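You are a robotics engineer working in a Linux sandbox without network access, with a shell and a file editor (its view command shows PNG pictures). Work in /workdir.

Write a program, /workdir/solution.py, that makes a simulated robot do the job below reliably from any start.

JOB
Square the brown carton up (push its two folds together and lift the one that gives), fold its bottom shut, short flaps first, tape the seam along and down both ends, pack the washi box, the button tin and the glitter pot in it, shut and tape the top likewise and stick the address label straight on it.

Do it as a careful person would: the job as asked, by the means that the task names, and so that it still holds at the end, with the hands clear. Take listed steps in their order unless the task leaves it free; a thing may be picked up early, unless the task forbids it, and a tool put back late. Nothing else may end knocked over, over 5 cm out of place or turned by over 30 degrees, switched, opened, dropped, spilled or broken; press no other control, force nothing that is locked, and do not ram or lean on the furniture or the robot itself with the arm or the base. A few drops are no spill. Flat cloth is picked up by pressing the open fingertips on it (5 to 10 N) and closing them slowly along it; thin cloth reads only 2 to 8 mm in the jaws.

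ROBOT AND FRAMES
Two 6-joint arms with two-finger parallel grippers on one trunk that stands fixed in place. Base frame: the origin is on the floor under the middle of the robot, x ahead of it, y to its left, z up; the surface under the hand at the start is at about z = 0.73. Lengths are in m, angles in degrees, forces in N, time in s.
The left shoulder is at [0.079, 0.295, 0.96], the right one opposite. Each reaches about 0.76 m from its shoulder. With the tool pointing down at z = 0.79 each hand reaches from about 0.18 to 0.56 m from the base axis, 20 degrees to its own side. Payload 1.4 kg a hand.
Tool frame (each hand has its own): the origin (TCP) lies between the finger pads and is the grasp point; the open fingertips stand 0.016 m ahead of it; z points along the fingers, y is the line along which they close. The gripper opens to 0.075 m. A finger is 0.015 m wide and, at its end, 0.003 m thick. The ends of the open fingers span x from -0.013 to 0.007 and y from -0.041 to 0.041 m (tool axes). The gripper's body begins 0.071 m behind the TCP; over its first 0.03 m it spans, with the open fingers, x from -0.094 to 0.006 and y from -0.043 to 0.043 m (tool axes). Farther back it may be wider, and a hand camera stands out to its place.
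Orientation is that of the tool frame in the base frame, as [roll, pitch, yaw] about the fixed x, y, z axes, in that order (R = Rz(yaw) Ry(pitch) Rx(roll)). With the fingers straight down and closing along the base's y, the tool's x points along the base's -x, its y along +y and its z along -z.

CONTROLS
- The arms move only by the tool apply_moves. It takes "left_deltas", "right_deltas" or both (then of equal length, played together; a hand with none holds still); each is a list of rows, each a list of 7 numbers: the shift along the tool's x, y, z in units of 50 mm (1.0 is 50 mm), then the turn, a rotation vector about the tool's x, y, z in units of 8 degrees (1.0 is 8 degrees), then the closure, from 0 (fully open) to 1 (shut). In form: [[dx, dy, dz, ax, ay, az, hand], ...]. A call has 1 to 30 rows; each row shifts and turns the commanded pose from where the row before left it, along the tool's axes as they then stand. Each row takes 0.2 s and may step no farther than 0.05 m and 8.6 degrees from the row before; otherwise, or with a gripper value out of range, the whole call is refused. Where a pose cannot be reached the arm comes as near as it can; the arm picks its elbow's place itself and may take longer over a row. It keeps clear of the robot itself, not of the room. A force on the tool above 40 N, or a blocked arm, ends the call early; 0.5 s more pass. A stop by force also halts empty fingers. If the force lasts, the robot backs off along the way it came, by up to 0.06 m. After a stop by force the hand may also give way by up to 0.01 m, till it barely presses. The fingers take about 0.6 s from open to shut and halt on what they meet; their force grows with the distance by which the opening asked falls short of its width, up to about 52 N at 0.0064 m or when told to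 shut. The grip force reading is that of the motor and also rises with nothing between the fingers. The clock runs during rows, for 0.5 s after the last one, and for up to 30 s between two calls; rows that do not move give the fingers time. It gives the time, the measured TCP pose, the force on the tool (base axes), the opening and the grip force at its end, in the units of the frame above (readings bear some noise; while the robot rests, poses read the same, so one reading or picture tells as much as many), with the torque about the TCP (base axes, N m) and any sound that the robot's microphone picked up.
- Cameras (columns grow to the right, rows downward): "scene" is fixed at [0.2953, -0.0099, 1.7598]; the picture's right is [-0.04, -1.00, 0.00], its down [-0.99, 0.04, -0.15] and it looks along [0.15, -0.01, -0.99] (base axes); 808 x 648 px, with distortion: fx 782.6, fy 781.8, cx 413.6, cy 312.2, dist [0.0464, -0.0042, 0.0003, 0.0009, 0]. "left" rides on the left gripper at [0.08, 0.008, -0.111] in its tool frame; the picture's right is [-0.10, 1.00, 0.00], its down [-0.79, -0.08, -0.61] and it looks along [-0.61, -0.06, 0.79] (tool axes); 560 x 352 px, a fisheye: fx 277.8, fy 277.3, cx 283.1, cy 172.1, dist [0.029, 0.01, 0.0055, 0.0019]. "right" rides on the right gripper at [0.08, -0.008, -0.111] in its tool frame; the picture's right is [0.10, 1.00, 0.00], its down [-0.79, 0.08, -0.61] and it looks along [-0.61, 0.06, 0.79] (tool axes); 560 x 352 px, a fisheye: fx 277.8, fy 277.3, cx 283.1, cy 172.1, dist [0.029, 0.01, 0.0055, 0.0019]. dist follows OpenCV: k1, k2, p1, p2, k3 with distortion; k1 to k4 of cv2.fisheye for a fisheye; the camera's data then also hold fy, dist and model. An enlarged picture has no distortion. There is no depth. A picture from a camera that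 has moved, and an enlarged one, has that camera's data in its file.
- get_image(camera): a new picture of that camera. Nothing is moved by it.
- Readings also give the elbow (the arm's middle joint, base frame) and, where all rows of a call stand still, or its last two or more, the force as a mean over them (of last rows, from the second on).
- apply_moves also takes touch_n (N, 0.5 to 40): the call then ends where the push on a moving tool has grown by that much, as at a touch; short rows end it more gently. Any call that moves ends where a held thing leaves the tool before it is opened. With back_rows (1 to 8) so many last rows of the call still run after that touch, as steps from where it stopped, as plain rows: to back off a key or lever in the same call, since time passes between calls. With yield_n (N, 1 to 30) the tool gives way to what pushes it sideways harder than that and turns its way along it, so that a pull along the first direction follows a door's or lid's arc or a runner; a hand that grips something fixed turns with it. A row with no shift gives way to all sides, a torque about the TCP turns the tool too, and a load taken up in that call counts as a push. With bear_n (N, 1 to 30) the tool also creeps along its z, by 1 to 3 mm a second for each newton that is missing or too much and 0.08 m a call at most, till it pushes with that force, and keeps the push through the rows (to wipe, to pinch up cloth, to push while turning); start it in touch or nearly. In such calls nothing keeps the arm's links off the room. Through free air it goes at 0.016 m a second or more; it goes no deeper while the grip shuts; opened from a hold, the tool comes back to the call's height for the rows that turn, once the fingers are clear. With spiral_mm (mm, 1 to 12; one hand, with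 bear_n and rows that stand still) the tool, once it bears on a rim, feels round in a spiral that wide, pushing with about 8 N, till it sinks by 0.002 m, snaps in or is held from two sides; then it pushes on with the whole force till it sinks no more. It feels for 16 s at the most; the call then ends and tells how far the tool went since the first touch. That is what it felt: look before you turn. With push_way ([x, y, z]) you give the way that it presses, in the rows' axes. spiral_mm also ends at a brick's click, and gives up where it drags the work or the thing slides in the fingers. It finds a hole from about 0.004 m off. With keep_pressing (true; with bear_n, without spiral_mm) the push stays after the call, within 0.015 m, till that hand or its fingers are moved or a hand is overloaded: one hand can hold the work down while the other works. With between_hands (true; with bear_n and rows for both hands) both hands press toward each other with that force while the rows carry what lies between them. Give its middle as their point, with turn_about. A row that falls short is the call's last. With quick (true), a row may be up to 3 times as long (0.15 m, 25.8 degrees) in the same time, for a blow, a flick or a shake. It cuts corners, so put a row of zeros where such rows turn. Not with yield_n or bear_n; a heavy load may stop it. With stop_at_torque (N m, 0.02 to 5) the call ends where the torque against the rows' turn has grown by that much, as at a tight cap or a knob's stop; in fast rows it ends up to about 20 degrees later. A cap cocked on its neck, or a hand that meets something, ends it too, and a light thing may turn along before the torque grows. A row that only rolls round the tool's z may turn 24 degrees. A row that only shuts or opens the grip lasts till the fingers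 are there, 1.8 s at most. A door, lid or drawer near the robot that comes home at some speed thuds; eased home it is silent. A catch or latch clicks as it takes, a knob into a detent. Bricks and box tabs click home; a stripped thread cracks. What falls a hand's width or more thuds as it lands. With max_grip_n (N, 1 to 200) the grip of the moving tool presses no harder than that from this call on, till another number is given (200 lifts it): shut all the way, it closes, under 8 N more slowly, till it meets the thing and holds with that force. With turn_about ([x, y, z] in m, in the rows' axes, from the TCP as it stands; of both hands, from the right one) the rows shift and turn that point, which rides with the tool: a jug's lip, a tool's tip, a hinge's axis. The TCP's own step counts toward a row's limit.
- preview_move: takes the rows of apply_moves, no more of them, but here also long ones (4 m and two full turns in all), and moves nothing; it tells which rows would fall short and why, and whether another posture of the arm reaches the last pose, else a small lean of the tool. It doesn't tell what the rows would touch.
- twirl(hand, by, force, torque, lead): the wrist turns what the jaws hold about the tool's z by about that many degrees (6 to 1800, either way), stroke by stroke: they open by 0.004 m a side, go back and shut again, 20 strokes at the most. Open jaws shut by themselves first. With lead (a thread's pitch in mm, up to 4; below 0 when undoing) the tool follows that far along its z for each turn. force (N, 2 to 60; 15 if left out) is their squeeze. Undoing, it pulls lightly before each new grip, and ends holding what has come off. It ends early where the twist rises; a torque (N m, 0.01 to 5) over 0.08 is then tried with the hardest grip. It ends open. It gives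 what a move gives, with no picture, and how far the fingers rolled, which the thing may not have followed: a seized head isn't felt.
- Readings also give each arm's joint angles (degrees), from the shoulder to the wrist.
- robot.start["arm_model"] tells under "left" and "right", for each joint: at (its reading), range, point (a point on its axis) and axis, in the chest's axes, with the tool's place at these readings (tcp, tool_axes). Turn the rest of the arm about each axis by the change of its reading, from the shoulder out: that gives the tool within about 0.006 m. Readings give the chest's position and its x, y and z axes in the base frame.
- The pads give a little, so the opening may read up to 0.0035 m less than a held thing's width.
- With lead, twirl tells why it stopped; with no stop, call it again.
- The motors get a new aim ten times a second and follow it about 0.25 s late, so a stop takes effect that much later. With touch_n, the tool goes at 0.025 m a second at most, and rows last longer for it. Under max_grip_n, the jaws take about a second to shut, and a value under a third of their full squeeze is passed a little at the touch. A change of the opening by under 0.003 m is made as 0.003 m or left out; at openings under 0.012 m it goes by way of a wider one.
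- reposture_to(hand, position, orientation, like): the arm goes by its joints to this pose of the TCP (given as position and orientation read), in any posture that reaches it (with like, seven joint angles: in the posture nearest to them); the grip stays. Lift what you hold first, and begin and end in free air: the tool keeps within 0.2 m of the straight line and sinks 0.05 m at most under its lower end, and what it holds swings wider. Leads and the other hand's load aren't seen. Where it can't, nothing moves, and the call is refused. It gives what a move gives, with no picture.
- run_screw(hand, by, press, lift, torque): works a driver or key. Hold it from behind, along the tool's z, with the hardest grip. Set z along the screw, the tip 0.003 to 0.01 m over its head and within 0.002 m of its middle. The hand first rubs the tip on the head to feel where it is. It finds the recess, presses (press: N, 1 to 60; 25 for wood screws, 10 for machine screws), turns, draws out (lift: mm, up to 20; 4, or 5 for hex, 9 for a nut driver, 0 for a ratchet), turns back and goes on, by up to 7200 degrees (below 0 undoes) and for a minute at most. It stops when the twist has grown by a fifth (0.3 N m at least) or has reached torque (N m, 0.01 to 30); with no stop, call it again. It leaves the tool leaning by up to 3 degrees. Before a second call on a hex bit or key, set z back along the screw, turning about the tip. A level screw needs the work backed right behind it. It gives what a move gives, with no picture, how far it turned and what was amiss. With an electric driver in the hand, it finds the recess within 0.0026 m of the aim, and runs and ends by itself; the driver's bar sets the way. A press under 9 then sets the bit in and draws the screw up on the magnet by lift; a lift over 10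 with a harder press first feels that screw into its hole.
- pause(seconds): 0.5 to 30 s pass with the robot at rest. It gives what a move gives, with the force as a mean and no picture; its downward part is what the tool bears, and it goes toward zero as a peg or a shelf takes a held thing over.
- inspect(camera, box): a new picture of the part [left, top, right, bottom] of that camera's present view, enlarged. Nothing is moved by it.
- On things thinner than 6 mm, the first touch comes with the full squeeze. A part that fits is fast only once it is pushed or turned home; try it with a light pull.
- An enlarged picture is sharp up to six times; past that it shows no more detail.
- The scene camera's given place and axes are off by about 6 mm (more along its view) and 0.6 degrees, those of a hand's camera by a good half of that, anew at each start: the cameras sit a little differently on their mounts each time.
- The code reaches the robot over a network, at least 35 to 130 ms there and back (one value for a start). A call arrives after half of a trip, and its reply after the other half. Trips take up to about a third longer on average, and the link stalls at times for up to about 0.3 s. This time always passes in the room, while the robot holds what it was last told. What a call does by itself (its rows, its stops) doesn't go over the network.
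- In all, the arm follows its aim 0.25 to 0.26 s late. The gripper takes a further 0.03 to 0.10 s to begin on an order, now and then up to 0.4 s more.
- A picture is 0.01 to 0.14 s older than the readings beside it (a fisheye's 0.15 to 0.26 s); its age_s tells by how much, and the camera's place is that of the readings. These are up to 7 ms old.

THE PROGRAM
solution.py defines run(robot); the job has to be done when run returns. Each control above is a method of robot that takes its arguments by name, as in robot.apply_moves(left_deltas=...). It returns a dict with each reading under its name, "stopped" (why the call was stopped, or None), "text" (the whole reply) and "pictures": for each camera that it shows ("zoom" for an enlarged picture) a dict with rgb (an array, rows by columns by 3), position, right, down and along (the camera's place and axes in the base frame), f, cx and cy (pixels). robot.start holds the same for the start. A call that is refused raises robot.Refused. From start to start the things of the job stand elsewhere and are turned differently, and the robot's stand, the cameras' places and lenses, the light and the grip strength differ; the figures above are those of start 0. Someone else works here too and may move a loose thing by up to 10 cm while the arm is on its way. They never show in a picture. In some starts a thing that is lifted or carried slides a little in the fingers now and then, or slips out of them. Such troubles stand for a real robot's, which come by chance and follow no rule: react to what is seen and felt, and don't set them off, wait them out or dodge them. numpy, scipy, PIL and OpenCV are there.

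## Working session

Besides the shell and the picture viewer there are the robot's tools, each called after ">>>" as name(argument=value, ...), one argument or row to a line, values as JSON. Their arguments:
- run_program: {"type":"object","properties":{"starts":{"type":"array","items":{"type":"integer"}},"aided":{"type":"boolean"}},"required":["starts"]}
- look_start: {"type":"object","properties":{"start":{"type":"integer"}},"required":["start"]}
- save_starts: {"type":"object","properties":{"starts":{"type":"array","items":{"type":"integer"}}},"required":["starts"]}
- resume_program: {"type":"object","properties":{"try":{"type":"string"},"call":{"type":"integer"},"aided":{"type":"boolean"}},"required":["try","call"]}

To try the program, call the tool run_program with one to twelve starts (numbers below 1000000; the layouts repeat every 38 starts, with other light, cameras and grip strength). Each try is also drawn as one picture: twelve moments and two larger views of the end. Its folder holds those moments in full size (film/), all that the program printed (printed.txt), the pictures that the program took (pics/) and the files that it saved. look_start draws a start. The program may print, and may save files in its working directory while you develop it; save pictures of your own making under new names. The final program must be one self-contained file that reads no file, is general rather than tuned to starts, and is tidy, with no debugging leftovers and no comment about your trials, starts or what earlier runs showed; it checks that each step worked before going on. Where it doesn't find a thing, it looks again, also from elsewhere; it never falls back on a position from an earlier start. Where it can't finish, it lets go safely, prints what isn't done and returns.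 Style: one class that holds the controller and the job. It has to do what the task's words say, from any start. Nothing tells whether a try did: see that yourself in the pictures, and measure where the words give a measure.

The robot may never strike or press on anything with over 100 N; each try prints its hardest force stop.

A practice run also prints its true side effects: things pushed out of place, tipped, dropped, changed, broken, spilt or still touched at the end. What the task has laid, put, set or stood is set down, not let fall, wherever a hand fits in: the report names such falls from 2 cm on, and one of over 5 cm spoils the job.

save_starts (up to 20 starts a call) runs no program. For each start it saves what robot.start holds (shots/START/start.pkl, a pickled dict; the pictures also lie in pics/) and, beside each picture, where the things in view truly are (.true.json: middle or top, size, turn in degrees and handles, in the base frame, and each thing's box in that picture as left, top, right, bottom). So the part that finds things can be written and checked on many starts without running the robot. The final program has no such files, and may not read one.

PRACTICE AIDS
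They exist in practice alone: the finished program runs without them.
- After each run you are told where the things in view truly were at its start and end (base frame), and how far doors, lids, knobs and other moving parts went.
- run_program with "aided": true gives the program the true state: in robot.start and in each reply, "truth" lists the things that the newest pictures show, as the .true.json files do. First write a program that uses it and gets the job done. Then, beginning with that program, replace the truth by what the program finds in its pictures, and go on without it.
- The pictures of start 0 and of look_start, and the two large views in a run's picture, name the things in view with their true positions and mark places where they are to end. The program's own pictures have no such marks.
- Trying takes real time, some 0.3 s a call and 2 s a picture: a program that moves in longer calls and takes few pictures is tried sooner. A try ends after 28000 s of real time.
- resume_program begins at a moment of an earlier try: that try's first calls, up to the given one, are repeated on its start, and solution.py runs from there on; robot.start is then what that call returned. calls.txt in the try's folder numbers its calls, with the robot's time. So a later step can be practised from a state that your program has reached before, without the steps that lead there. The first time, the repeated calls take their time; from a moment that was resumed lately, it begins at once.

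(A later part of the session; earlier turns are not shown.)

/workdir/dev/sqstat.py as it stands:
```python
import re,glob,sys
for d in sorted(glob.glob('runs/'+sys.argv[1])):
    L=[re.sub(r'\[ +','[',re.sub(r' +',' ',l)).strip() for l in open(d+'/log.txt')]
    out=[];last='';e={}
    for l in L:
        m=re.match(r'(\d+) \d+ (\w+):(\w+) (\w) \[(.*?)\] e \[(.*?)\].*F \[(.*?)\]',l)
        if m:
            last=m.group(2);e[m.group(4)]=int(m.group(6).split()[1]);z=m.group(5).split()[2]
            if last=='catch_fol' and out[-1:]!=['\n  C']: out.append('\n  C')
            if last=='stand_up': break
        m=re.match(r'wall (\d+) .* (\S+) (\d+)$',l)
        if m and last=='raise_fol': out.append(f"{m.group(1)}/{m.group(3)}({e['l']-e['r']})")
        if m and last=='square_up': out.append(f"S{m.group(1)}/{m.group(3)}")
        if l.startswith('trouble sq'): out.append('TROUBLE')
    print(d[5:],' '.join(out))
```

```bash
cd /workdir && cat src/15_vis.py src/16_fit.py
```

```text
def project(camera, points):
    way = np.asarray(points, float) - camera['position']
    x, y, z = (way @ camera[axis] for axis in ('right', 'down', 'along'))
    k, z = camera.get('dist'), np.maximum(z, 0.01)
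    if camera.get('model') == 'fisheye':
        radius = np.hypot(x, y) + 1e-9
        angle = np.arctan2(radius, z)
        scale = angle * np.polyval([*k[::-1], 1], angle**2) / radius
    else:
        square = (x * x + y * y) / z**2
        scale = (1 if k is None else 1 + k[0] * square + k[1] * square**2) / z
    return np.stack([camera['cx'] + camera['f'] * scale * x, camera['cy'] + camera.get('fy', camera['f']) * scale * y], axis=-1)


def sample(camera, image, points):
    """The values of an image where a grid of points shows in it, NaN outside of it."""
    pixels = project(camera, points).astype(np.float32)
    return cv2.remap(image, pixels[..., 0], pixels[..., 1], cv2.INTER_LINEAR, borderValue=(np.nan,) * 3)


def grid(xs, ys, z):
    return np.stack(np.broadcast_arrays(xs[:, None], ys[None], z), axis=-1)


def tints(rgb):
    """For each pixel, the logarithms of red over green, of green over blue, and of green."""
    red, green, blue = cv2.split(np.log(cv2.GaussianBlur(rgb.astype(np.float32), (0, 0), 0.8) + 4))
    return cv2.merge([red - green, green - blue, green])


def table_tint(camera):
    seen = sample(camera, tints(camera['rgb']), grid(np.arange(0.37, 0.72, 0.005), np.arange(-0.7, 0.42, 0.005), TABLE))
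    seen = seen[seen[..., 2] > np.nanpercentile(seen[..., 2], 90) - 0.6]
    tint = np.median(seen, axis=0)
    for _ in range(8):
        tint = np.median(seen[np.linalg.norm(seen[:, :2] - tint[:2], axis=1) < 0.08], axis=0)
    return tint


def steps(profile, width):
    """For each place of a profile, the mean of the values after it less that of the ones before."""
    return ndimage.correlate1d(profile, np.repeat([-1, 1], width) / width, mode='nearest')


def wood_end(camera, edge):
    """How far to the left a picture shows the table."""
    ys = np.arange(0.2, 0.7, 0.004)
    seen = sample(camera, camera['tints'], grid(np.arange(edge, edge + 0.4, 0.004), ys, TABLE))
    wood = (abs(seen[..., 0] + seen[..., 1]) < 0.09) & (seen[..., 2] > -0.5)
    return ys[wood.sum(axis=0) > 10].max(initial=0)


def find_room(camera, left_view):
    """The table's front edge, and the wall and the standing leaflet as blocks."""
    xs, ys = np.arange(0.1, 1.0, 0.004), np.arange(-0.5, 0.7, 0.004)
    seen = sample(camera, camera['tints'], grid(xs, ys, TABLE))
    warmth, light = seen[..., 0] + seen[..., 1], seen[..., 2]
    rise = np.nan_to_num(steps(light.T, 3).T.clip(-0.2, 0.2) * (ndimage.shift(warmth, (-3, 0), order=0) > -0.1))
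    edge = xs[np.argmax(rise[:, ys < 0.4].sum(axis=1) * (xs > 0.16) * (xs < 0.42))]
    wall = max(0.41, wood_end(camera, edge), wood_end(left_view, edge) - 0.025)
    white = (warmth < -0.15) & (light > -0.45) & (abs(xs - edge - 0.475) < 0.155)[:, None] & (ys < wall - 0.25)
    parts, _ = ndimage.label(ndimage.binary_opening(white, np.ones((3, 3))))
    rows, columns = np.nonzero(parts == np.argmax(np.bincount(parts.ravel())[1:]) + 1)
    hull = cv2.approxPolyDP(cv2.convexHull(np.float32([xs[rows], ys[columns]]).T.copy()), 0.008, True)[:, 0]
    left, right = max(zip(hull, np.roll(hull, -1, axis=0)), key=lambda ends: ends[0][1] - ends[1][1])
    yaw = np.degrees(np.arctan2(right[0] - left[0], left[1] - right[1]))
    leaflet = Block(np.r_[left, TABLE + 0.28] + turn(Z, yaw) @ [0.12, -0.21, 0], yaw, (0.22, 0.42, 0.28))
    return edge, Block(np.array([0.5, wall + 0.06, 1.5]), 0, (1.5, 0.2, 1)), leaflet


CORNERS = np.array([(x, y, z) for x in (1, -1) for y in (1, -1) for z in (1, -1)])
CIRCLE = np.array([(cos(angle), sin(angle), 0) for angle in range(0, 360, 20)])


def cuboid(top, yaw, size):
    return top + ((CORNERS - Z) * size / 2) @ turn(Z, yaw).T


def cylinder(top, radius, height):
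    return np.vstack([top + radius * CIRCLE, top + radius * CIRCLE - height * Z])


def panels(eye, centre, axes, shear, upper=(0, 0, 0, 0), lower=0):
    """The carton's walls and flaps in the order in which they cover each other, seen from a point above.

    upper gives the angles of the left, right, near and far flap at one end, lower that of all at the other."""
    across, end = np.array([sin(shear), -cos(shear), 0]), np.array([cos(shear), sin(shear), 0])
    out, half = np.array([end, -end, -X, X]), np.array([0.08 * across, 0.08 * across, 0.11 * Y, 0.11 * Y])
    middle = half[::-1] * [[1], [-1], [-1], [1]] + CARD / 2 * out
    boards = [(middle, half, np.tile(WALL / 2 * Z, (4, 1)), CARD / 2 * out)]
    for up, fold in ((Z, np.c_[list(upper)]), (-Z, lower)):
        reach = FLAP / 2 * (cos(fold) * up - sin(fold) * out)
        boards.append((middle + np.outer([0.046, 0.046, 0.049, 0.049], up) + reach, 0.98 * half, reach,
                       CARD / 2 * (cos(fold) * out + sin(fold) * up)))
    boards = np.vstack(np.swapaxes(boards, 1, 2)) @ axes.T
    boards = boards[np.argsort(boards[:, 0] @ ((eye - centre) * [1, 1, 5]))]
    return centre + boards[:, :1] + CORNERS @ boards[:, 1:]


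def shrunk(camera, factor):
    return dict(camera, tints=cv2.resize(camera['tints'], None, fx=1 / factor, fy=1 / factor, interpolation=cv2.INTER_AREA),
                f=camera['f'] / factor, fy=camera.get('fy', camera['f']) / factor,
                cx=(camera['cx'] + 0.5) / factor - 0.5, cy=(camera['cy'] + 0.5) / factor - 0.5)


def render(camera, parts):
    """An image that shows convex parts, each given by its corners, as their numbers from 1 on."""
    image = np.zeros(camera['tints'].shape[:2], np.uint8)
    pixels = np.int32(16 * project(camera, np.vstack(parts)))
    for number, corners in enumerate(np.split(pixels, np.cumsum([len(part) for part in parts[:-1]], dtype=int)), 1):
        cv2.fillConvexPoly(image, cv2.convexHull(corners), number, shift=4)
    return image


def above(values, level, width):
    """1 where values lie well above a level, -1 where they lie well below it."""
    return np.clip((values - level) / width, -1, 1)


def climb(score, starts, strides):
    """The values of the highest score, sought from the best of some starts."""
    simplex = max(starts, key=score) + np.vstack([np.zeros(len(strides)), np.diag(strides)])
    return optimize.minimize(lambda trial: -score(trial), simplex[0], method='Nelder-Mead',
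                             options={'initial_simplex': simplex, 'maxfev': 20 * len(strides)}).x


def card_scorer(camera, factor, masked, model):
    """A function that tells how well a model of panels agrees with a picture in colour, shading and edges.

    The colour counts neither in deep shadow nor on the masked parts of the room, which are as brown as card."""
    def edges(axis):
        slope = np.diff(cv2.GaussianBlur(light, (0, 0), 0.7), axis=axis)
        return 6 / factor * (cv2.GaussianBlur(np.tanh(abs(slope) / 0.06), (0, 0), 1) - 0.2)

    def score(values):
        parts = model(*values)
        image, normals = render(camera, parts), (parts[:, 0] - parts[:, 1]) / CARD
        upward = normals[:, 2] * np.sign((normals * (camera['position'] - parts[:, 0])).sum(axis=1))
        shading = cv2.LUT(image, np.resize(np.float32([0, *above(upward, 0.3, 0.3)]), 256))
        return (np.vdot(gain, image > 0) + 0.3 * np.vdot(bright, shading)
                + np.vdot(across, image[:, 1:] != image[:, :-1]) + np.vdot(down, image[1:] != image[:-1]))

    camera = shrunk(camera, factor)
    red, yellow, light = cv2.split(camera['tints'])
    gain = above(red + yellow, np.interp(light, [-1.2, -0.5], [0.03, 0.09]), 0.05) * np.clip(light + 1.9, 0, 1)
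    counts = (render(camera, masked) == 0) & (red + yellow < 0.4)
    gain = np.where(ndimage.binary_fill_holes(cv2.blur(gain * counts, (3, 3)) > 0), np.maximum(gain, 0), gain)
    gain = np.where(counts, gain, np.minimum(gain, 0.15)).astype(np.float32)
    bright, down, across = counts * above(light, -0.55, 0.2), edges(0), edges(1)
    return score


def fit_tube(camera, masked, near):
    """Score, middle of the lower long wall, yaw, shear and flap angles of the carton where it lies on its side."""
    def model(x, y, yaw, shear):
        shear = np.clip(shear, 2, 105)
        return panels(camera['position'], np.array([x, y, TABLE + CARD + 0.08 * sin(shear)]), turn(Z, yaw) @ turn(Y, -90), shear)

    rough, fine = (card_scorer(camera, factor, masked, model) for factor in (4, 2))
    starts = [climb(rough, [(*(near + shift)[:2], yaw, shear) for shift in (0, *0.09 * CIRCLE[::2]) for yaw in (-25, 0, 25)],
                    (0.02, 0.02, 8, 16)) for shear in (2, 45, 90)]
    x, y, yaw, shear = values = climb(fine, starts, (0.005, 0.005, 2, 4))
    shear = np.clip(shear, 2, 105)
    return fine(values), np.array([x, y, TABLE]) + 0.08 * cos(shear) * turn(Z, yaw) @ Y, yaw, shear, np.zeros(4)


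def fit_carton(camera, masked, level, near):
    """Score, rim, yaw, shear and flap angles of the carton where it stands."""
    def shear(yaw, ends):
        return 90 + np.clip(ends - yaw, -35, 35) * (level == UPENDED)

    def model(x, y, yaw, ends, *flaps):
        return panels(camera['position'], np.array([x, y, level - WALL / 2]), turn(Z, yaw), shear(yaw, ends), flaps, 90 * (level == UPRIGHT))

    def fine(values):
        """Adds to the score how far the flaps' free edges lie where the flutes of the card show."""
        boards = model(*values)
        ends = (boards[:, [0, 4]] + boards[:, [1, 5]]) / 2
        ends = ends[(ends[:, 0, 2] > level - 0.02) & (np.linalg.norm(boards[:, 0] - boards[:, 2], axis=1) < WALL - 0.005)]
        return shapes(values) + 90 * np.nansum(sample(camera, flutes, np.linspace(ends[:, 0], ends[:, 1], 20)[1:-1]))

    def placed(flaps):
        x, y, yaw = climb(lambda v: rough([*v, v[2], *flaps]), [(*(near[:2] + shift), 0) for shift in (0, *0.08 * CIRCLE[::3, :2])],
                          (0.025, 0.025, 20))
        best = max((moved(rough, [(x, y, yaw + sector + by, yaw + sector + by) for by in (-15, 0, 15)], flaps, 0.008)
                    for sector in (0, 45, 90, 135)), key=rough)
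        return moved(shapes, [best[:4]], flaps, 0.003)

    def moved(score, starts, flaps, stride):
        return np.r_[climb(lambda v: score([*v, *flaps]), starts, stride * np.array([1, 1, 700, 700])), flaps]

    rough, shapes = (card_scorer(camera, factor, masked, model) for factor in (4, 2))
    flutes = cv2.GaussianBlur(np.tanh(cv2.cornerMinEigenVal(camera['tints'][..., 2].copy(), 5) / 0.015), (0, 0), 2.5)
    values = max(map(placed, ((0, 0, 0, 0), (68, 68, -2, -2), (88, 88, 52, 52), (90, 90, 90, 90))), key=fine)
    for flap in range(7, 3, -1):
        angles = range(-30, 20 if values[4:6].max() < 20 else 91, 2) if flap > 5 else range(82 if values[6:].max() > 35 else -6, 91, 4)
        other = max((np.r_[values[:flap], angle, values[flap + 1:]] for angle in angles), key=fine)
        if fine(other) > fine(values) + 5 * abs(other - values).sum():
            values = other
    leaning_over = np.r_[-FLAP * sin(1) * turn(Z, values[2])[:2, 0], 0, 0, 0, 0, 1, -1] * (values[6:].max() < 20)
    values = max((values + by * leaning_over for by in range(-8, 9, 2)), key=lambda other: fine(other) - 5 * abs(other[6] - other[7]))
    x, y, yaw, ends, *_ = values = moved(fine, [values[:4]], values[4:], 0.002)
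    flaps = values[[4, 5, 6, 7] if abs(wrap(yaw)) < 90 else [5, 4, 7, 6]]
    return shapes(values), np.array([x, y, level + 0.004 * (flaps[2:].min() > 30)]), wrap(yaw, 180), shear(yaw, ends), flaps


def fit_held_carton(camera, middle, yaw, level):
    """Rim and yaw of the shut carton under a hand, which may have shifted it a little."""
    def model(x, y, yaw):
        return panels(camera['position'], np.array([x, y, level - WALL / 2]), turn(Z, yaw), 90, (90,) * 4, 90 * (level == UPRIGHT))

    starts = [(*(middle + turn(Z, yaw) @ [sway, 0, 0])[:2], yaw) for sway in np.arange(-0.02, 0.025, 0.004)]
    x, y, yaw = climb(card_scorer(camera, 2, [cuboid(middle, yaw, (0, 0, 0))], model), starts, (0.002, 0.002, 1))
    return np.array([x, y, middle[2]]), yaw


def carton_block(middle, yaw, shear, flaps):
    if middle[2] > LYING:
        return Block(middle + FLAP * cos(flaps.min()) * Z, yaw, (2 * HALF_WIDTH + 0.01, 2 * HALF_LENGTH + 0.01, WALL))
    wall = 0.16 * (sin(shear) * Z - cos(shear) * turn(Z, yaw) @ Y)
    return Block(middle + wall * [0.5, 0.5, 1], yaw, (WALL + 2 * FLAP, 2 * HALF_LENGTH + 0.16 * abs(cos(shear)), wall[2]))


def tape_cover(camera, points):
    """In what share of its length a strip of points shows the width of the tape, which is warmer in colour than card."""
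    warmth = sample(camera, camera['tints'], points)[..., :2].sum(axis=-1)
    return np.mean((warmth > np.percentile(warmth, 35, axis=0) + 0.1).mean(axis=0) > 0.25)


def hues(camera):
    """For each colour of the job's things, how clearly each pixel shows it, from -1 to 1."""
    red, yellow, light = cv2.split(camera['tints'])
    grey, bright = above(-red - yellow, 0.1, 0.06), above(cv2.morphologyEx(light, cv2.MORPH_CLOSE, np.ones((5, 5))), -0.45, 0.2)
    return {'washi box': above(np.minimum(yellow - 2 * red, yellow), np.interp(light, [-1.5, -0.5], [0.15, 0.09]), 0.05),
            'button tin': above(-red, 0.27, 0.1),
            'glitter pot': above(np.minimum(red - yellow, -1.3 * yellow), 0.35, 0.15),
            'red': above(np.minimum(red - yellow, 1.5 * red + yellow), 0.2, 0.1),
            'orange': above(np.minimum(yellow, 2 * red), 0.16, 0.07),
            'brown': above(red + yellow, 0.09, 0.05),
            'grey': grey, 'white': np.minimum(grey, bright), 'dark': np.minimum(grey, -bright),
            'glare': np.minimum(above(-red - yellow, 0, 0.05), above(light, 0, 0.1)),
            'hidden': 0.45 * np.minimum(above(-red - yellow, -0.05, 0.06), above(-light, 0.9, 0.3)) - 0.55}


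def spots(camera, gain, width, near, reach):
    """The few points, level with a point and within reach of it, round which the gain is highest."""
    points, count = near + grid(*[np.arange(-reach, reach, 0.004)] * 2, 0), int(width / 0.004)
    mean = ndimage.gaussian_filter(np.nan_to_num(sample(camera, gain, points), nan=-1), count / 3, mode='constant', cval=-1)
    peaks = mean == ndimage.maximum_filter(mean, count)
    return points[peaks][np.argsort(-mean[peaks])[:4]]


def fit_solids(camera, gains, model, starts, strides):
    """The values at which each of a model's parts best covers its gain, and the mean gain under them."""
    def score(values):
        image = render(camera, model(*values))
        return sum(np.vdot(gain, image == number) for number, gain in enumerate(gains, 1))

    values = climb(score, [climb(score, starts, strides)], np.array(strides) / 3)
    return values, score(values) / (np.count_nonzero(render(camera, model(*values))) + 50)


def fit_thing(camera, name, near, reach, inside=False):
    """One of the goods as a block, or None where the picture does not show it within reach of a point.

    Inside the dark carton less of it needs to show, and the pale washi box glares."""
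    def model(x, y, yaw=0):
        top = np.array([x, y, near[2]])
        return [cylinder(top, size[0] / 2, size[2]) if rounded else cuboid(top, yaw, size)]

    size, seen = GOODS[name], hues(camera)
    rounded = size[0] == size[1]
    if inside and not rounded:
        seen[name] = np.maximum(seen[name], seen['glare'])
    radius = int(0.4 * size[1] * camera['f'] / np.linalg.norm(camera['position'] - near))
    filled = cv2.morphologyEx(seen[name], cv2.MORPH_CLOSE, cv2.getStructuringElement(cv2.MORPH_ELLIPSE, (2 * radius + 1,) * 2))
    gain = np.max([filled, 0.45 * seen['white'] - 0.55, seen['hidden']], axis=0)
    spot = spots(camera, filled, size[0], near - size[2] / 2 * Z, reach)[0]
    starts = [(*spot[:2], yaw)[:3 - rounded] for yaw in range(-90, 90, 15)]
    (x, y, *yaw), share = fit_solids(camera, [gain], model, starts, (0.008, 0.008, 10)[:3 - rounded])
    coloured = np.vdot(seen[name] > 0, render(camera, model(x, y, *yaw)).astype(float)) > 80
    return Block(np.array([x, y, near[2]]), sum(yaw), size) if share > (-0.4 if inside else 0.3) and coloured else None


def feeder_parts(middle, yaw):
    """The mat, the feeder and the label on it as blocks, given the middle of the label."""
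    return [Block(np.r_[middle[:2], z] + ahead * turn(Z, yaw) @ Y, yaw, size) for ahead, z, size in (
        (-0.072, MAT, (0.17, 0.32, 0)), (0.026, LABEL_HEIGHT, (0.12, 0.118, 0.075)), (0, LABEL_HEIGHT, LABEL))]


def fit_feeder(camera, near):
    """Middle and yaw of the label on its feeder, or None."""
    def model(x, y, yaw):
        return [cuboid(*part) for part in feeder_parts((x, y), yaw)]

    seen, scale = hues(camera), camera['f'] / np.linalg.norm(camera['position'] - near)
    beside_dark = ndimage.maximum_filter(ndimage.minimum_filter(seen['dark'], int(0.008 * scale)), int(0.11 * scale))
    places = near, *spots(camera, np.minimum(seen['white'], beside_dark), 0.09, near, 0.27)
    (x, y, yaw), share = fit_solids(camera, [0.5 * seen['brown'], seen['dark'], 1.5 * seen['white']], model,
                                    [(x, y, yaw) for x, y, _ in places for yaw in range(-180, 180, 12)], (0.01, 0.01, 6))
    white = np.vdot(seen['white'], render(camera, model(x, y, yaw)) == 3) / (LABEL[0] * LABEL[1] * scale**2)
    return (np.array([x, y, LABEL_HEIGHT]), yaw) if share > 0.33 and white > 0.2 else None


def fit_label(camera, places, yaw):
    """Middle and yaw of the label on the carton, or None. It is sought round the places where it should be."""
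    seen, height = hues(camera), places[0][2]
    starts = [(*(place + shift)[:2], yaw + by) for place in places for shift in (0, *0.02 * CIRCLE[::3]) for by in (-12, 0, 12)]
    (x, y, yaw), share = fit_solids(camera, [np.maximum(seen['white'], seen['hidden'])],
                                    lambda x, y, yaw: [cuboid([x, y, height], yaw, LABEL)], starts, (0.006, 0.006, 5))
    return (np.array([x, y, height]), yaw) if share > 0.25 else None


def gun_at(x, y, yaw, stance='flat'):
    return Gun(np.array([x, y, TABLE + STANCES[stance][2]]), wrap(yaw), stance)


def gun_axes(gun):
    return turn(Z, gun.yaw) @ turn(Y, STANCES[gun.stance][1]) @ turn(X, STANCES[gun.stance][0])


def gun_point(gun, point):
    return gun.handle + gun_axes(gun) @ point


def gun_parts(gun, eye):
    """The space round the gun's handle, its roller, roll, hub and handle, and the plate where it faces the eye."""
    axes = gun_axes(gun)
    side = np.sign((eye - gun.handle) @ axes[:, 2])
    parts = [cuboid(0.017 * Z, 0, (0.15, 0.06, 0.034)), cylinder(ROLLER + 0.024 * Z, ROLLER_RADIUS, 0.048),
             cylinder(GUN_ROLL + 0.024 * Z, ROLL_RADIUS, 0.048), cylinder(GUN_ROLL + 0.024 * side * Z, 0.037, 0),
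             cuboid(0.017 * Z, 0, (0.125, HANDLE_WIDTH, 0.034)), GUN_PLATE]
    return [gun.handle + part @ axes.T for part in parts[:5 + (side < 0)]]


def fit_gun(camera, expected):
    """The resting tape gun, or None. It is sought where it is expected and wherever its colours show."""
    def fit(stance):
        starts = [(*(expected.handle + shift)[:2], expected.yaw + by) for shift in (0, *0.02 * CIRCLE[::3]) for by in (-8, 0, 8)]
        anchors = (GUN_ROLL + 0.035 * Y, 0 * Y) if stance == 'flipped' else (GUN_ROLL, GUN_ROLL + 0.03 * X)
        starts += [(*(spot - gun_axes(gun_at(0, 0, yaw, stance)) @ anchor)[:2], yaw)
                   for spot, anchor, yaw in product(coloured, anchors, range(0, 360, 8))]
        values, share = fit_solids(camera, gains, lambda *trial: gun_parts(gun_at(*trial, stance), camera['position']), starts, (0.01, 0.01, 5))
        image = render(camera, gun_parts(gun_at(*values, stance), camera['position']))
        roll, handle = (np.count_nonzero((image == number) & (gains[number - 1] > 0)) > 60 for number in (3, 5))
        unmoved = stance == expected.stance and np.linalg.norm(values[:2] - expected.handle[:2]) < 0.03
        shown = handle and (roll or unmoved and np.count_nonzero(image == 3) < 200)
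        return shown * share * np.count_nonzero(image), *values, stance

    seen = hues(camera)
    coloured = spots(camera, np.maximum(seen['orange'], seen['red']), 0.08, expected.handle + 0.02 * Z, 0.5)
    orange, red = (np.maximum(seen[hue], seen['hidden']) for hue in ('orange', 'red'))
    gains = [-0.5 * np.maximum(red, 0), 0.2 * np.maximum(orange, seen['grey']), 0.7 * np.maximum(orange, red - 1),
             0.5 * np.maximum(red, orange - 1), red, 0.3 * seen['grey'] - 0.1]
    score, *values = max(map(fit, STANCES))
    return gun_at(*values) if score > 400 else None


def fit_fingers(camera, position, axes):
    """The shift, across the line of sight, from where the shut fingers are read to be to where they show."""
    across = np.array([camera['right'], camera['down']])
    window = render(camera, [position + FINGERTIP * axes[:, 2] + 0.035 * CIRCLE[:, :2] @ across])
    starts = grid(*[np.arange(-0.024, 0.025, 0.008)] * 2, 0).reshape(-1, 3)[:, :2]
    return fit_solids(camera, [hues(camera)['grey'] * window], lambda *shift: [position + FINGERS @ axes.T + shift @ across],
                      starts, (0.004, 0.004))[0] @ across
```

```bash
cd /workdir && python3 dev/sqstat.py "106_*" | cut -c1-260
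```

```text
106_start115 
  C 2/0(-3) 2/1(-5) 7/0(-6) 8/0(-8) 13/0(-7) 22/0(-5) 32/0(-3) 45/0(-1) S100/1 S100/0 S98/0 S135/0 S95/0 S93/0
106_start116 
  C 2/0(-3) 2/1(-5) 7/0(-6) 8/0(-8) 13/0(-7) 22/0(-6) 32/0(-3) 45/0(-3) S100/1 S99/0 S97/0 S135/0 S95/0 S93/0
106_start118 
  C 2/0(0) 2/1(-1) 6/0(-5) 8/0(-8) 13/0(-3) 21/0(-1) 32/0(0) 45/0(1) S90/1 S96/0 S95/0 S135/0 S102/0 S93/0
106_start119 
  C 2/0(-3) 2/1(-4) 7/0(-6) 8/0(-8) 13/0(-6) 22/0(-5) 32/0(-4) 45/0(-1) S103/1 S103/0 S102/0 S135/0 S97/0 S93/0
106_start120 
  C 2/0(-8) 2/0(-10) 2/2(-14) 2/4(-11) 2/7(-5) 2/11(6) 2/15(21) 2/2(0) 
  C 2/0(-11) 2/1(-11) 2/2(-15) 2/2(-17) 2/4(-12) 2/7(-6) 2/11(4) 2/15(20) 2/0(1) 
  C TROUBLE 
  C 2/1(-3) 2/1(-4) 8/0(-9) 9/0(-12) 14/0(-8) 22/0(-7) 33/0(-6) 47/0(-5) S94/1 S135/71 S135/73 TROUBLE
106_start134 
  C 2/0(-4) 2/0(-4) 7/0(-6) 8/0(-8) 13/0(-7) 21/0(-4) 32/0(-3) 45/0(-1) S98/1 S99/0 S97/0 S135/0 S95/0 S93/0
106_start138 
  C 2/0(-2) 2/1(-3) 6/0(-5) 8/0(-7) 13/0(-6) 21/0(-3) 32/0(-2) 45/0(0) S98/1 S98/0 S96/0 S135/0 S95/0 S93/0
106_start141 
  C 2/1(-43) 2/0(-6) 
  C 2/0(-6) 2/1(-7) 7/0(-10) 8/0(-14) 13/0(-9) 22/0(-7) 32/0(-6) 45/0(-4) S99/1 S100/0 S98/0 S135/0 S96/0 S93/0
106_start143 
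  C 2/0(-5) 2/0(-6) 5/0(-6) 8/0(-9) 13/0(-8) 21/0(-5) 32/0(-4) 44/0(-2) S99/2 S99/1 S98/0 S135/0 S95/0 S93/0
106_start144 
  C 2/0(-4) 3/1(-5) 7/0(-6) 8/0(-8) 13/0(-6) 21/0(-5) 32/0(-3) 44/0(-1) S100/1 S100/0 S98/0 S135/0 S95/0 S93/0
106_start148 
  C 2/0(-5) 2/0(-5) 2/2(-9) 2/2(-11) 2/4(-5) 2/7(0) 2/11(10) 2/15(26) 2/3(3) TROUBLE 
  C 2/0(0) 2/1(0) 7/1(-6) 8/1(-8) 13/1(-3) 22/1(-3) 32/1(0) 46/1(0) S104/2 S102/0 S101/0 S135/0 S114/0 S94/0
106_start149 
  C 2/0(-5) 2/1(-6) 8/0(-9) 8/0(-10) 13/0(-8) 21/0(-7) 32/0(-5) 45/0(-3) S97/1 S98/0 S96/0 S135/0 S97/0 S93/0
```

```bash
cd /workdir && for r in 120 148 116; do echo == $r; sed 's/\[ */[/g; s/  */ /g; s/^ //' runs/106_start$r/log.txt | awk '/plant/{p=$0;next} p{print p;p=""} /catch_fol:sh/{c++; if(c%3==0)print} /raise_fol:th r/{print} /trouble/{print}' | cut -c1-100 | awk '{$2="";print}' | sed 's/ o .*//' | tail -n +3| head -32; done
```

```text
== 120
84  plant:sh r [415 -467 722] e [0 7 5] [2 0 0] F [-4 2 8]
91  catch_fol:sh r [414 -423 733] e [-1 -7 -1] [-1 0 0] F [4 -5 -1]
97  catch_fol:sh r [417 -423 730] e [2 -7 -2] [-1 0 1] F [5 -5 -2]
103  catch_fol:sh r [418 -425 727] e [2 -9 -3] [-2 0 1] F [5 -4 1]
109  catch_fol:sh r [419 -426 727] e [4 -11 -1] [-2 -1 1] F [4 -7 3]
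118  raise_fol:th r [421 -426 744] e [2 -1 -1] [-1 0 0] F [-5 2 0]
124  catch_fol:sh r [414 -422 728] e [-1 -6 -2] [-1 0 1] F [4 -4 -2]
130  catch_fol:sh r [419 -429 727] e [3 -12 -2] [-3 -1 1] F [4 -7 4]
139  raise_fol:th r [419 -428 747] e [0 -1 2] [-1 0 -1] F [-3 2 1]
145  catch_fol:sh r [418 -422 728] e [2 -6 -2] [-1 0 1] F [4 -5 -2]
151  catch_fol:sh r [416 -422 727] e [1 -5 -1] [-1 0 1] F [5 -5 -3]
trouble  the carton the carton did not open
169  plant:sh r [398 -342 738] e [2 1 4] [1 0 0] F [-6 -4 22]
181  plant:sh l [417 -39 746] e [-2 -2 7] [-1 1 -1] F [-5 13 22]
193  plant:sh r [422 -463 723] e [0 2 3] [0 0 0] F [-4 2 10]
200  catch_fol:sh r [420 -404 734] e [-1 -6 0] [-1 0 0] F [4 -5 -2]
206  catch_fol:sh r [422 -404 731] e [1 -6 -2] [-1 0 1] F [5 -4 -2]
212  catch_fol:sh r [423 -402 728] e [2 -7 -2] [-2 0 1] F [4 -5 -2]
218  catch_fol:sh r [421 -404 729] e [0 -7 0] [-1 0 1] F [4 -4 -2]
224  catch_fol:sh r [421 -403 728] e [0 -5 0] [-1 0 1] F [4 -4 -2]
230  catch_fol:sh r [423 -402 727] e [2 -8 0] [-2 0 1] F [3 -6 3]
236  catch_fol:sh r [427 -441 726] e [6 -45 1] [-11 -1 3] F [1 -17 14]
trouble  the carton stopped in row 4 (left hand): the force on the tool passed its limit a
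trouble  the carton up a pose was out of reach
trouble  the carton up a pose was out of reach
trouble  the carton up a pose was out of reach
trouble  the carton up a pose was out of reach
trouble  the carton up a pose was out of reach
trouble  the carton up a pose was out of reach
trouble  the carton up a pose was out of reach
== 148
73  plant:sh r [436 -431 742] e [1 0 5] [0 0 0] F [-4 -2 19]
87  plant:sh l [426 -27 744] e [2 -2 8] [-1 0 0] F [-6 8 18]
98  plant:sh r [417 -444 727] e [2 -2 4] [0 0 0] F [-2 -1 11]
105  catch_fol:sh r [415 -394 737] e [-2 -8 -2] [-1 0 1] F [4 -6 -2]
111  catch_fol:sh r [417 -394 736] e [0 -9 -1] [-2 0 1] F [4 -6 -2]
117  catch_fol:sh r [416 -394 734] e [-1 -9 0] [-2 0 1] F [3 -6 0]
123  catch_fol:sh r [419 -394 733] e [2 -9 0] [-2 -1 1] F [4 -5 -3]
129  catch_fol:sh r [418 -393 730] e [1 -8 -2] [-2 -1 1] F [0 -4 -2]
135  catch_fol:sh r [417 -393 730] e [0 -8 -1] [-2 0 1] F [2 -6 -1]
141  catch_fol:sh r [417 -394 730] e [1 -8 0] [-2 0 1] F [4 -6 2]
147  catch_fol:sh r [419 -393 729] e [2 -11 0] [-2 0 1] F [4 -8 6]
156  raise_fol:th r [419 -394 746] e [0 -3 0] [-1 0 0] F [-2 -1 1]
trouble  the carton the carton did not open
166  plant:sh l [404 -93 752] e [2 -4 3] [0 0 0] F [0 0 6]
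170  plant:sh r [414 -320 749] e [4 -1 0] [0 -1 0] F [0 0 3]
173  plant:sh r [413 -321 744] e [3 -1 4] [0 -1 0] F [-2 -2 16]
187  plant:sh l [417 -3 739] e [0 -1 6] [-1 0 0] F [-2 6 16]
199  plant:sh r [423 -431 727] e [3 -1 7] [0 0 0] F [-1 -1 15]
206  catch_fol:sh r [421 -371 738] e [1 -8 0] [-2 0 1] F [4 -6 0]
212  catch_fol:sh r [421 -371 735] e [1 -8 -1] [-1 0 1] F [6 -3 -1]
218  catch_fol:sh r [421 -370 733] e [1 -9 -1] [-2 0 1] F [4 -4 -2]
224  catch_fol:sh r [421 -371 732] e [1 -8 0] [-2 0 1] F [4 -4 -1]
230  catch_fol:sh r [420 -370 730] e [0 -7 -2] [-1 0 1] F [4 -5 1]
236  catch_fol:sh r [418 -370 730] e [-2 -8 -1] [-2 0 1] F [4 -5 1]
242  catch_fol:sh r [422 -369 729] e [2 -5 0] [-1 0 1] F [4 -7 4]
248  catch_fol:sh r [424 -407 729] e [3 -46 0] [-11 -1 4] F [0 -20 16]
== 116
91  plant:sh r [433 -438 728] e [2 1 5] [1 0 0] F [-2 0 12]
98  catch_fol:sh r [432 -395 739] e [2 -12 -1] [-3 0 1] F [4 -7 -1]
```

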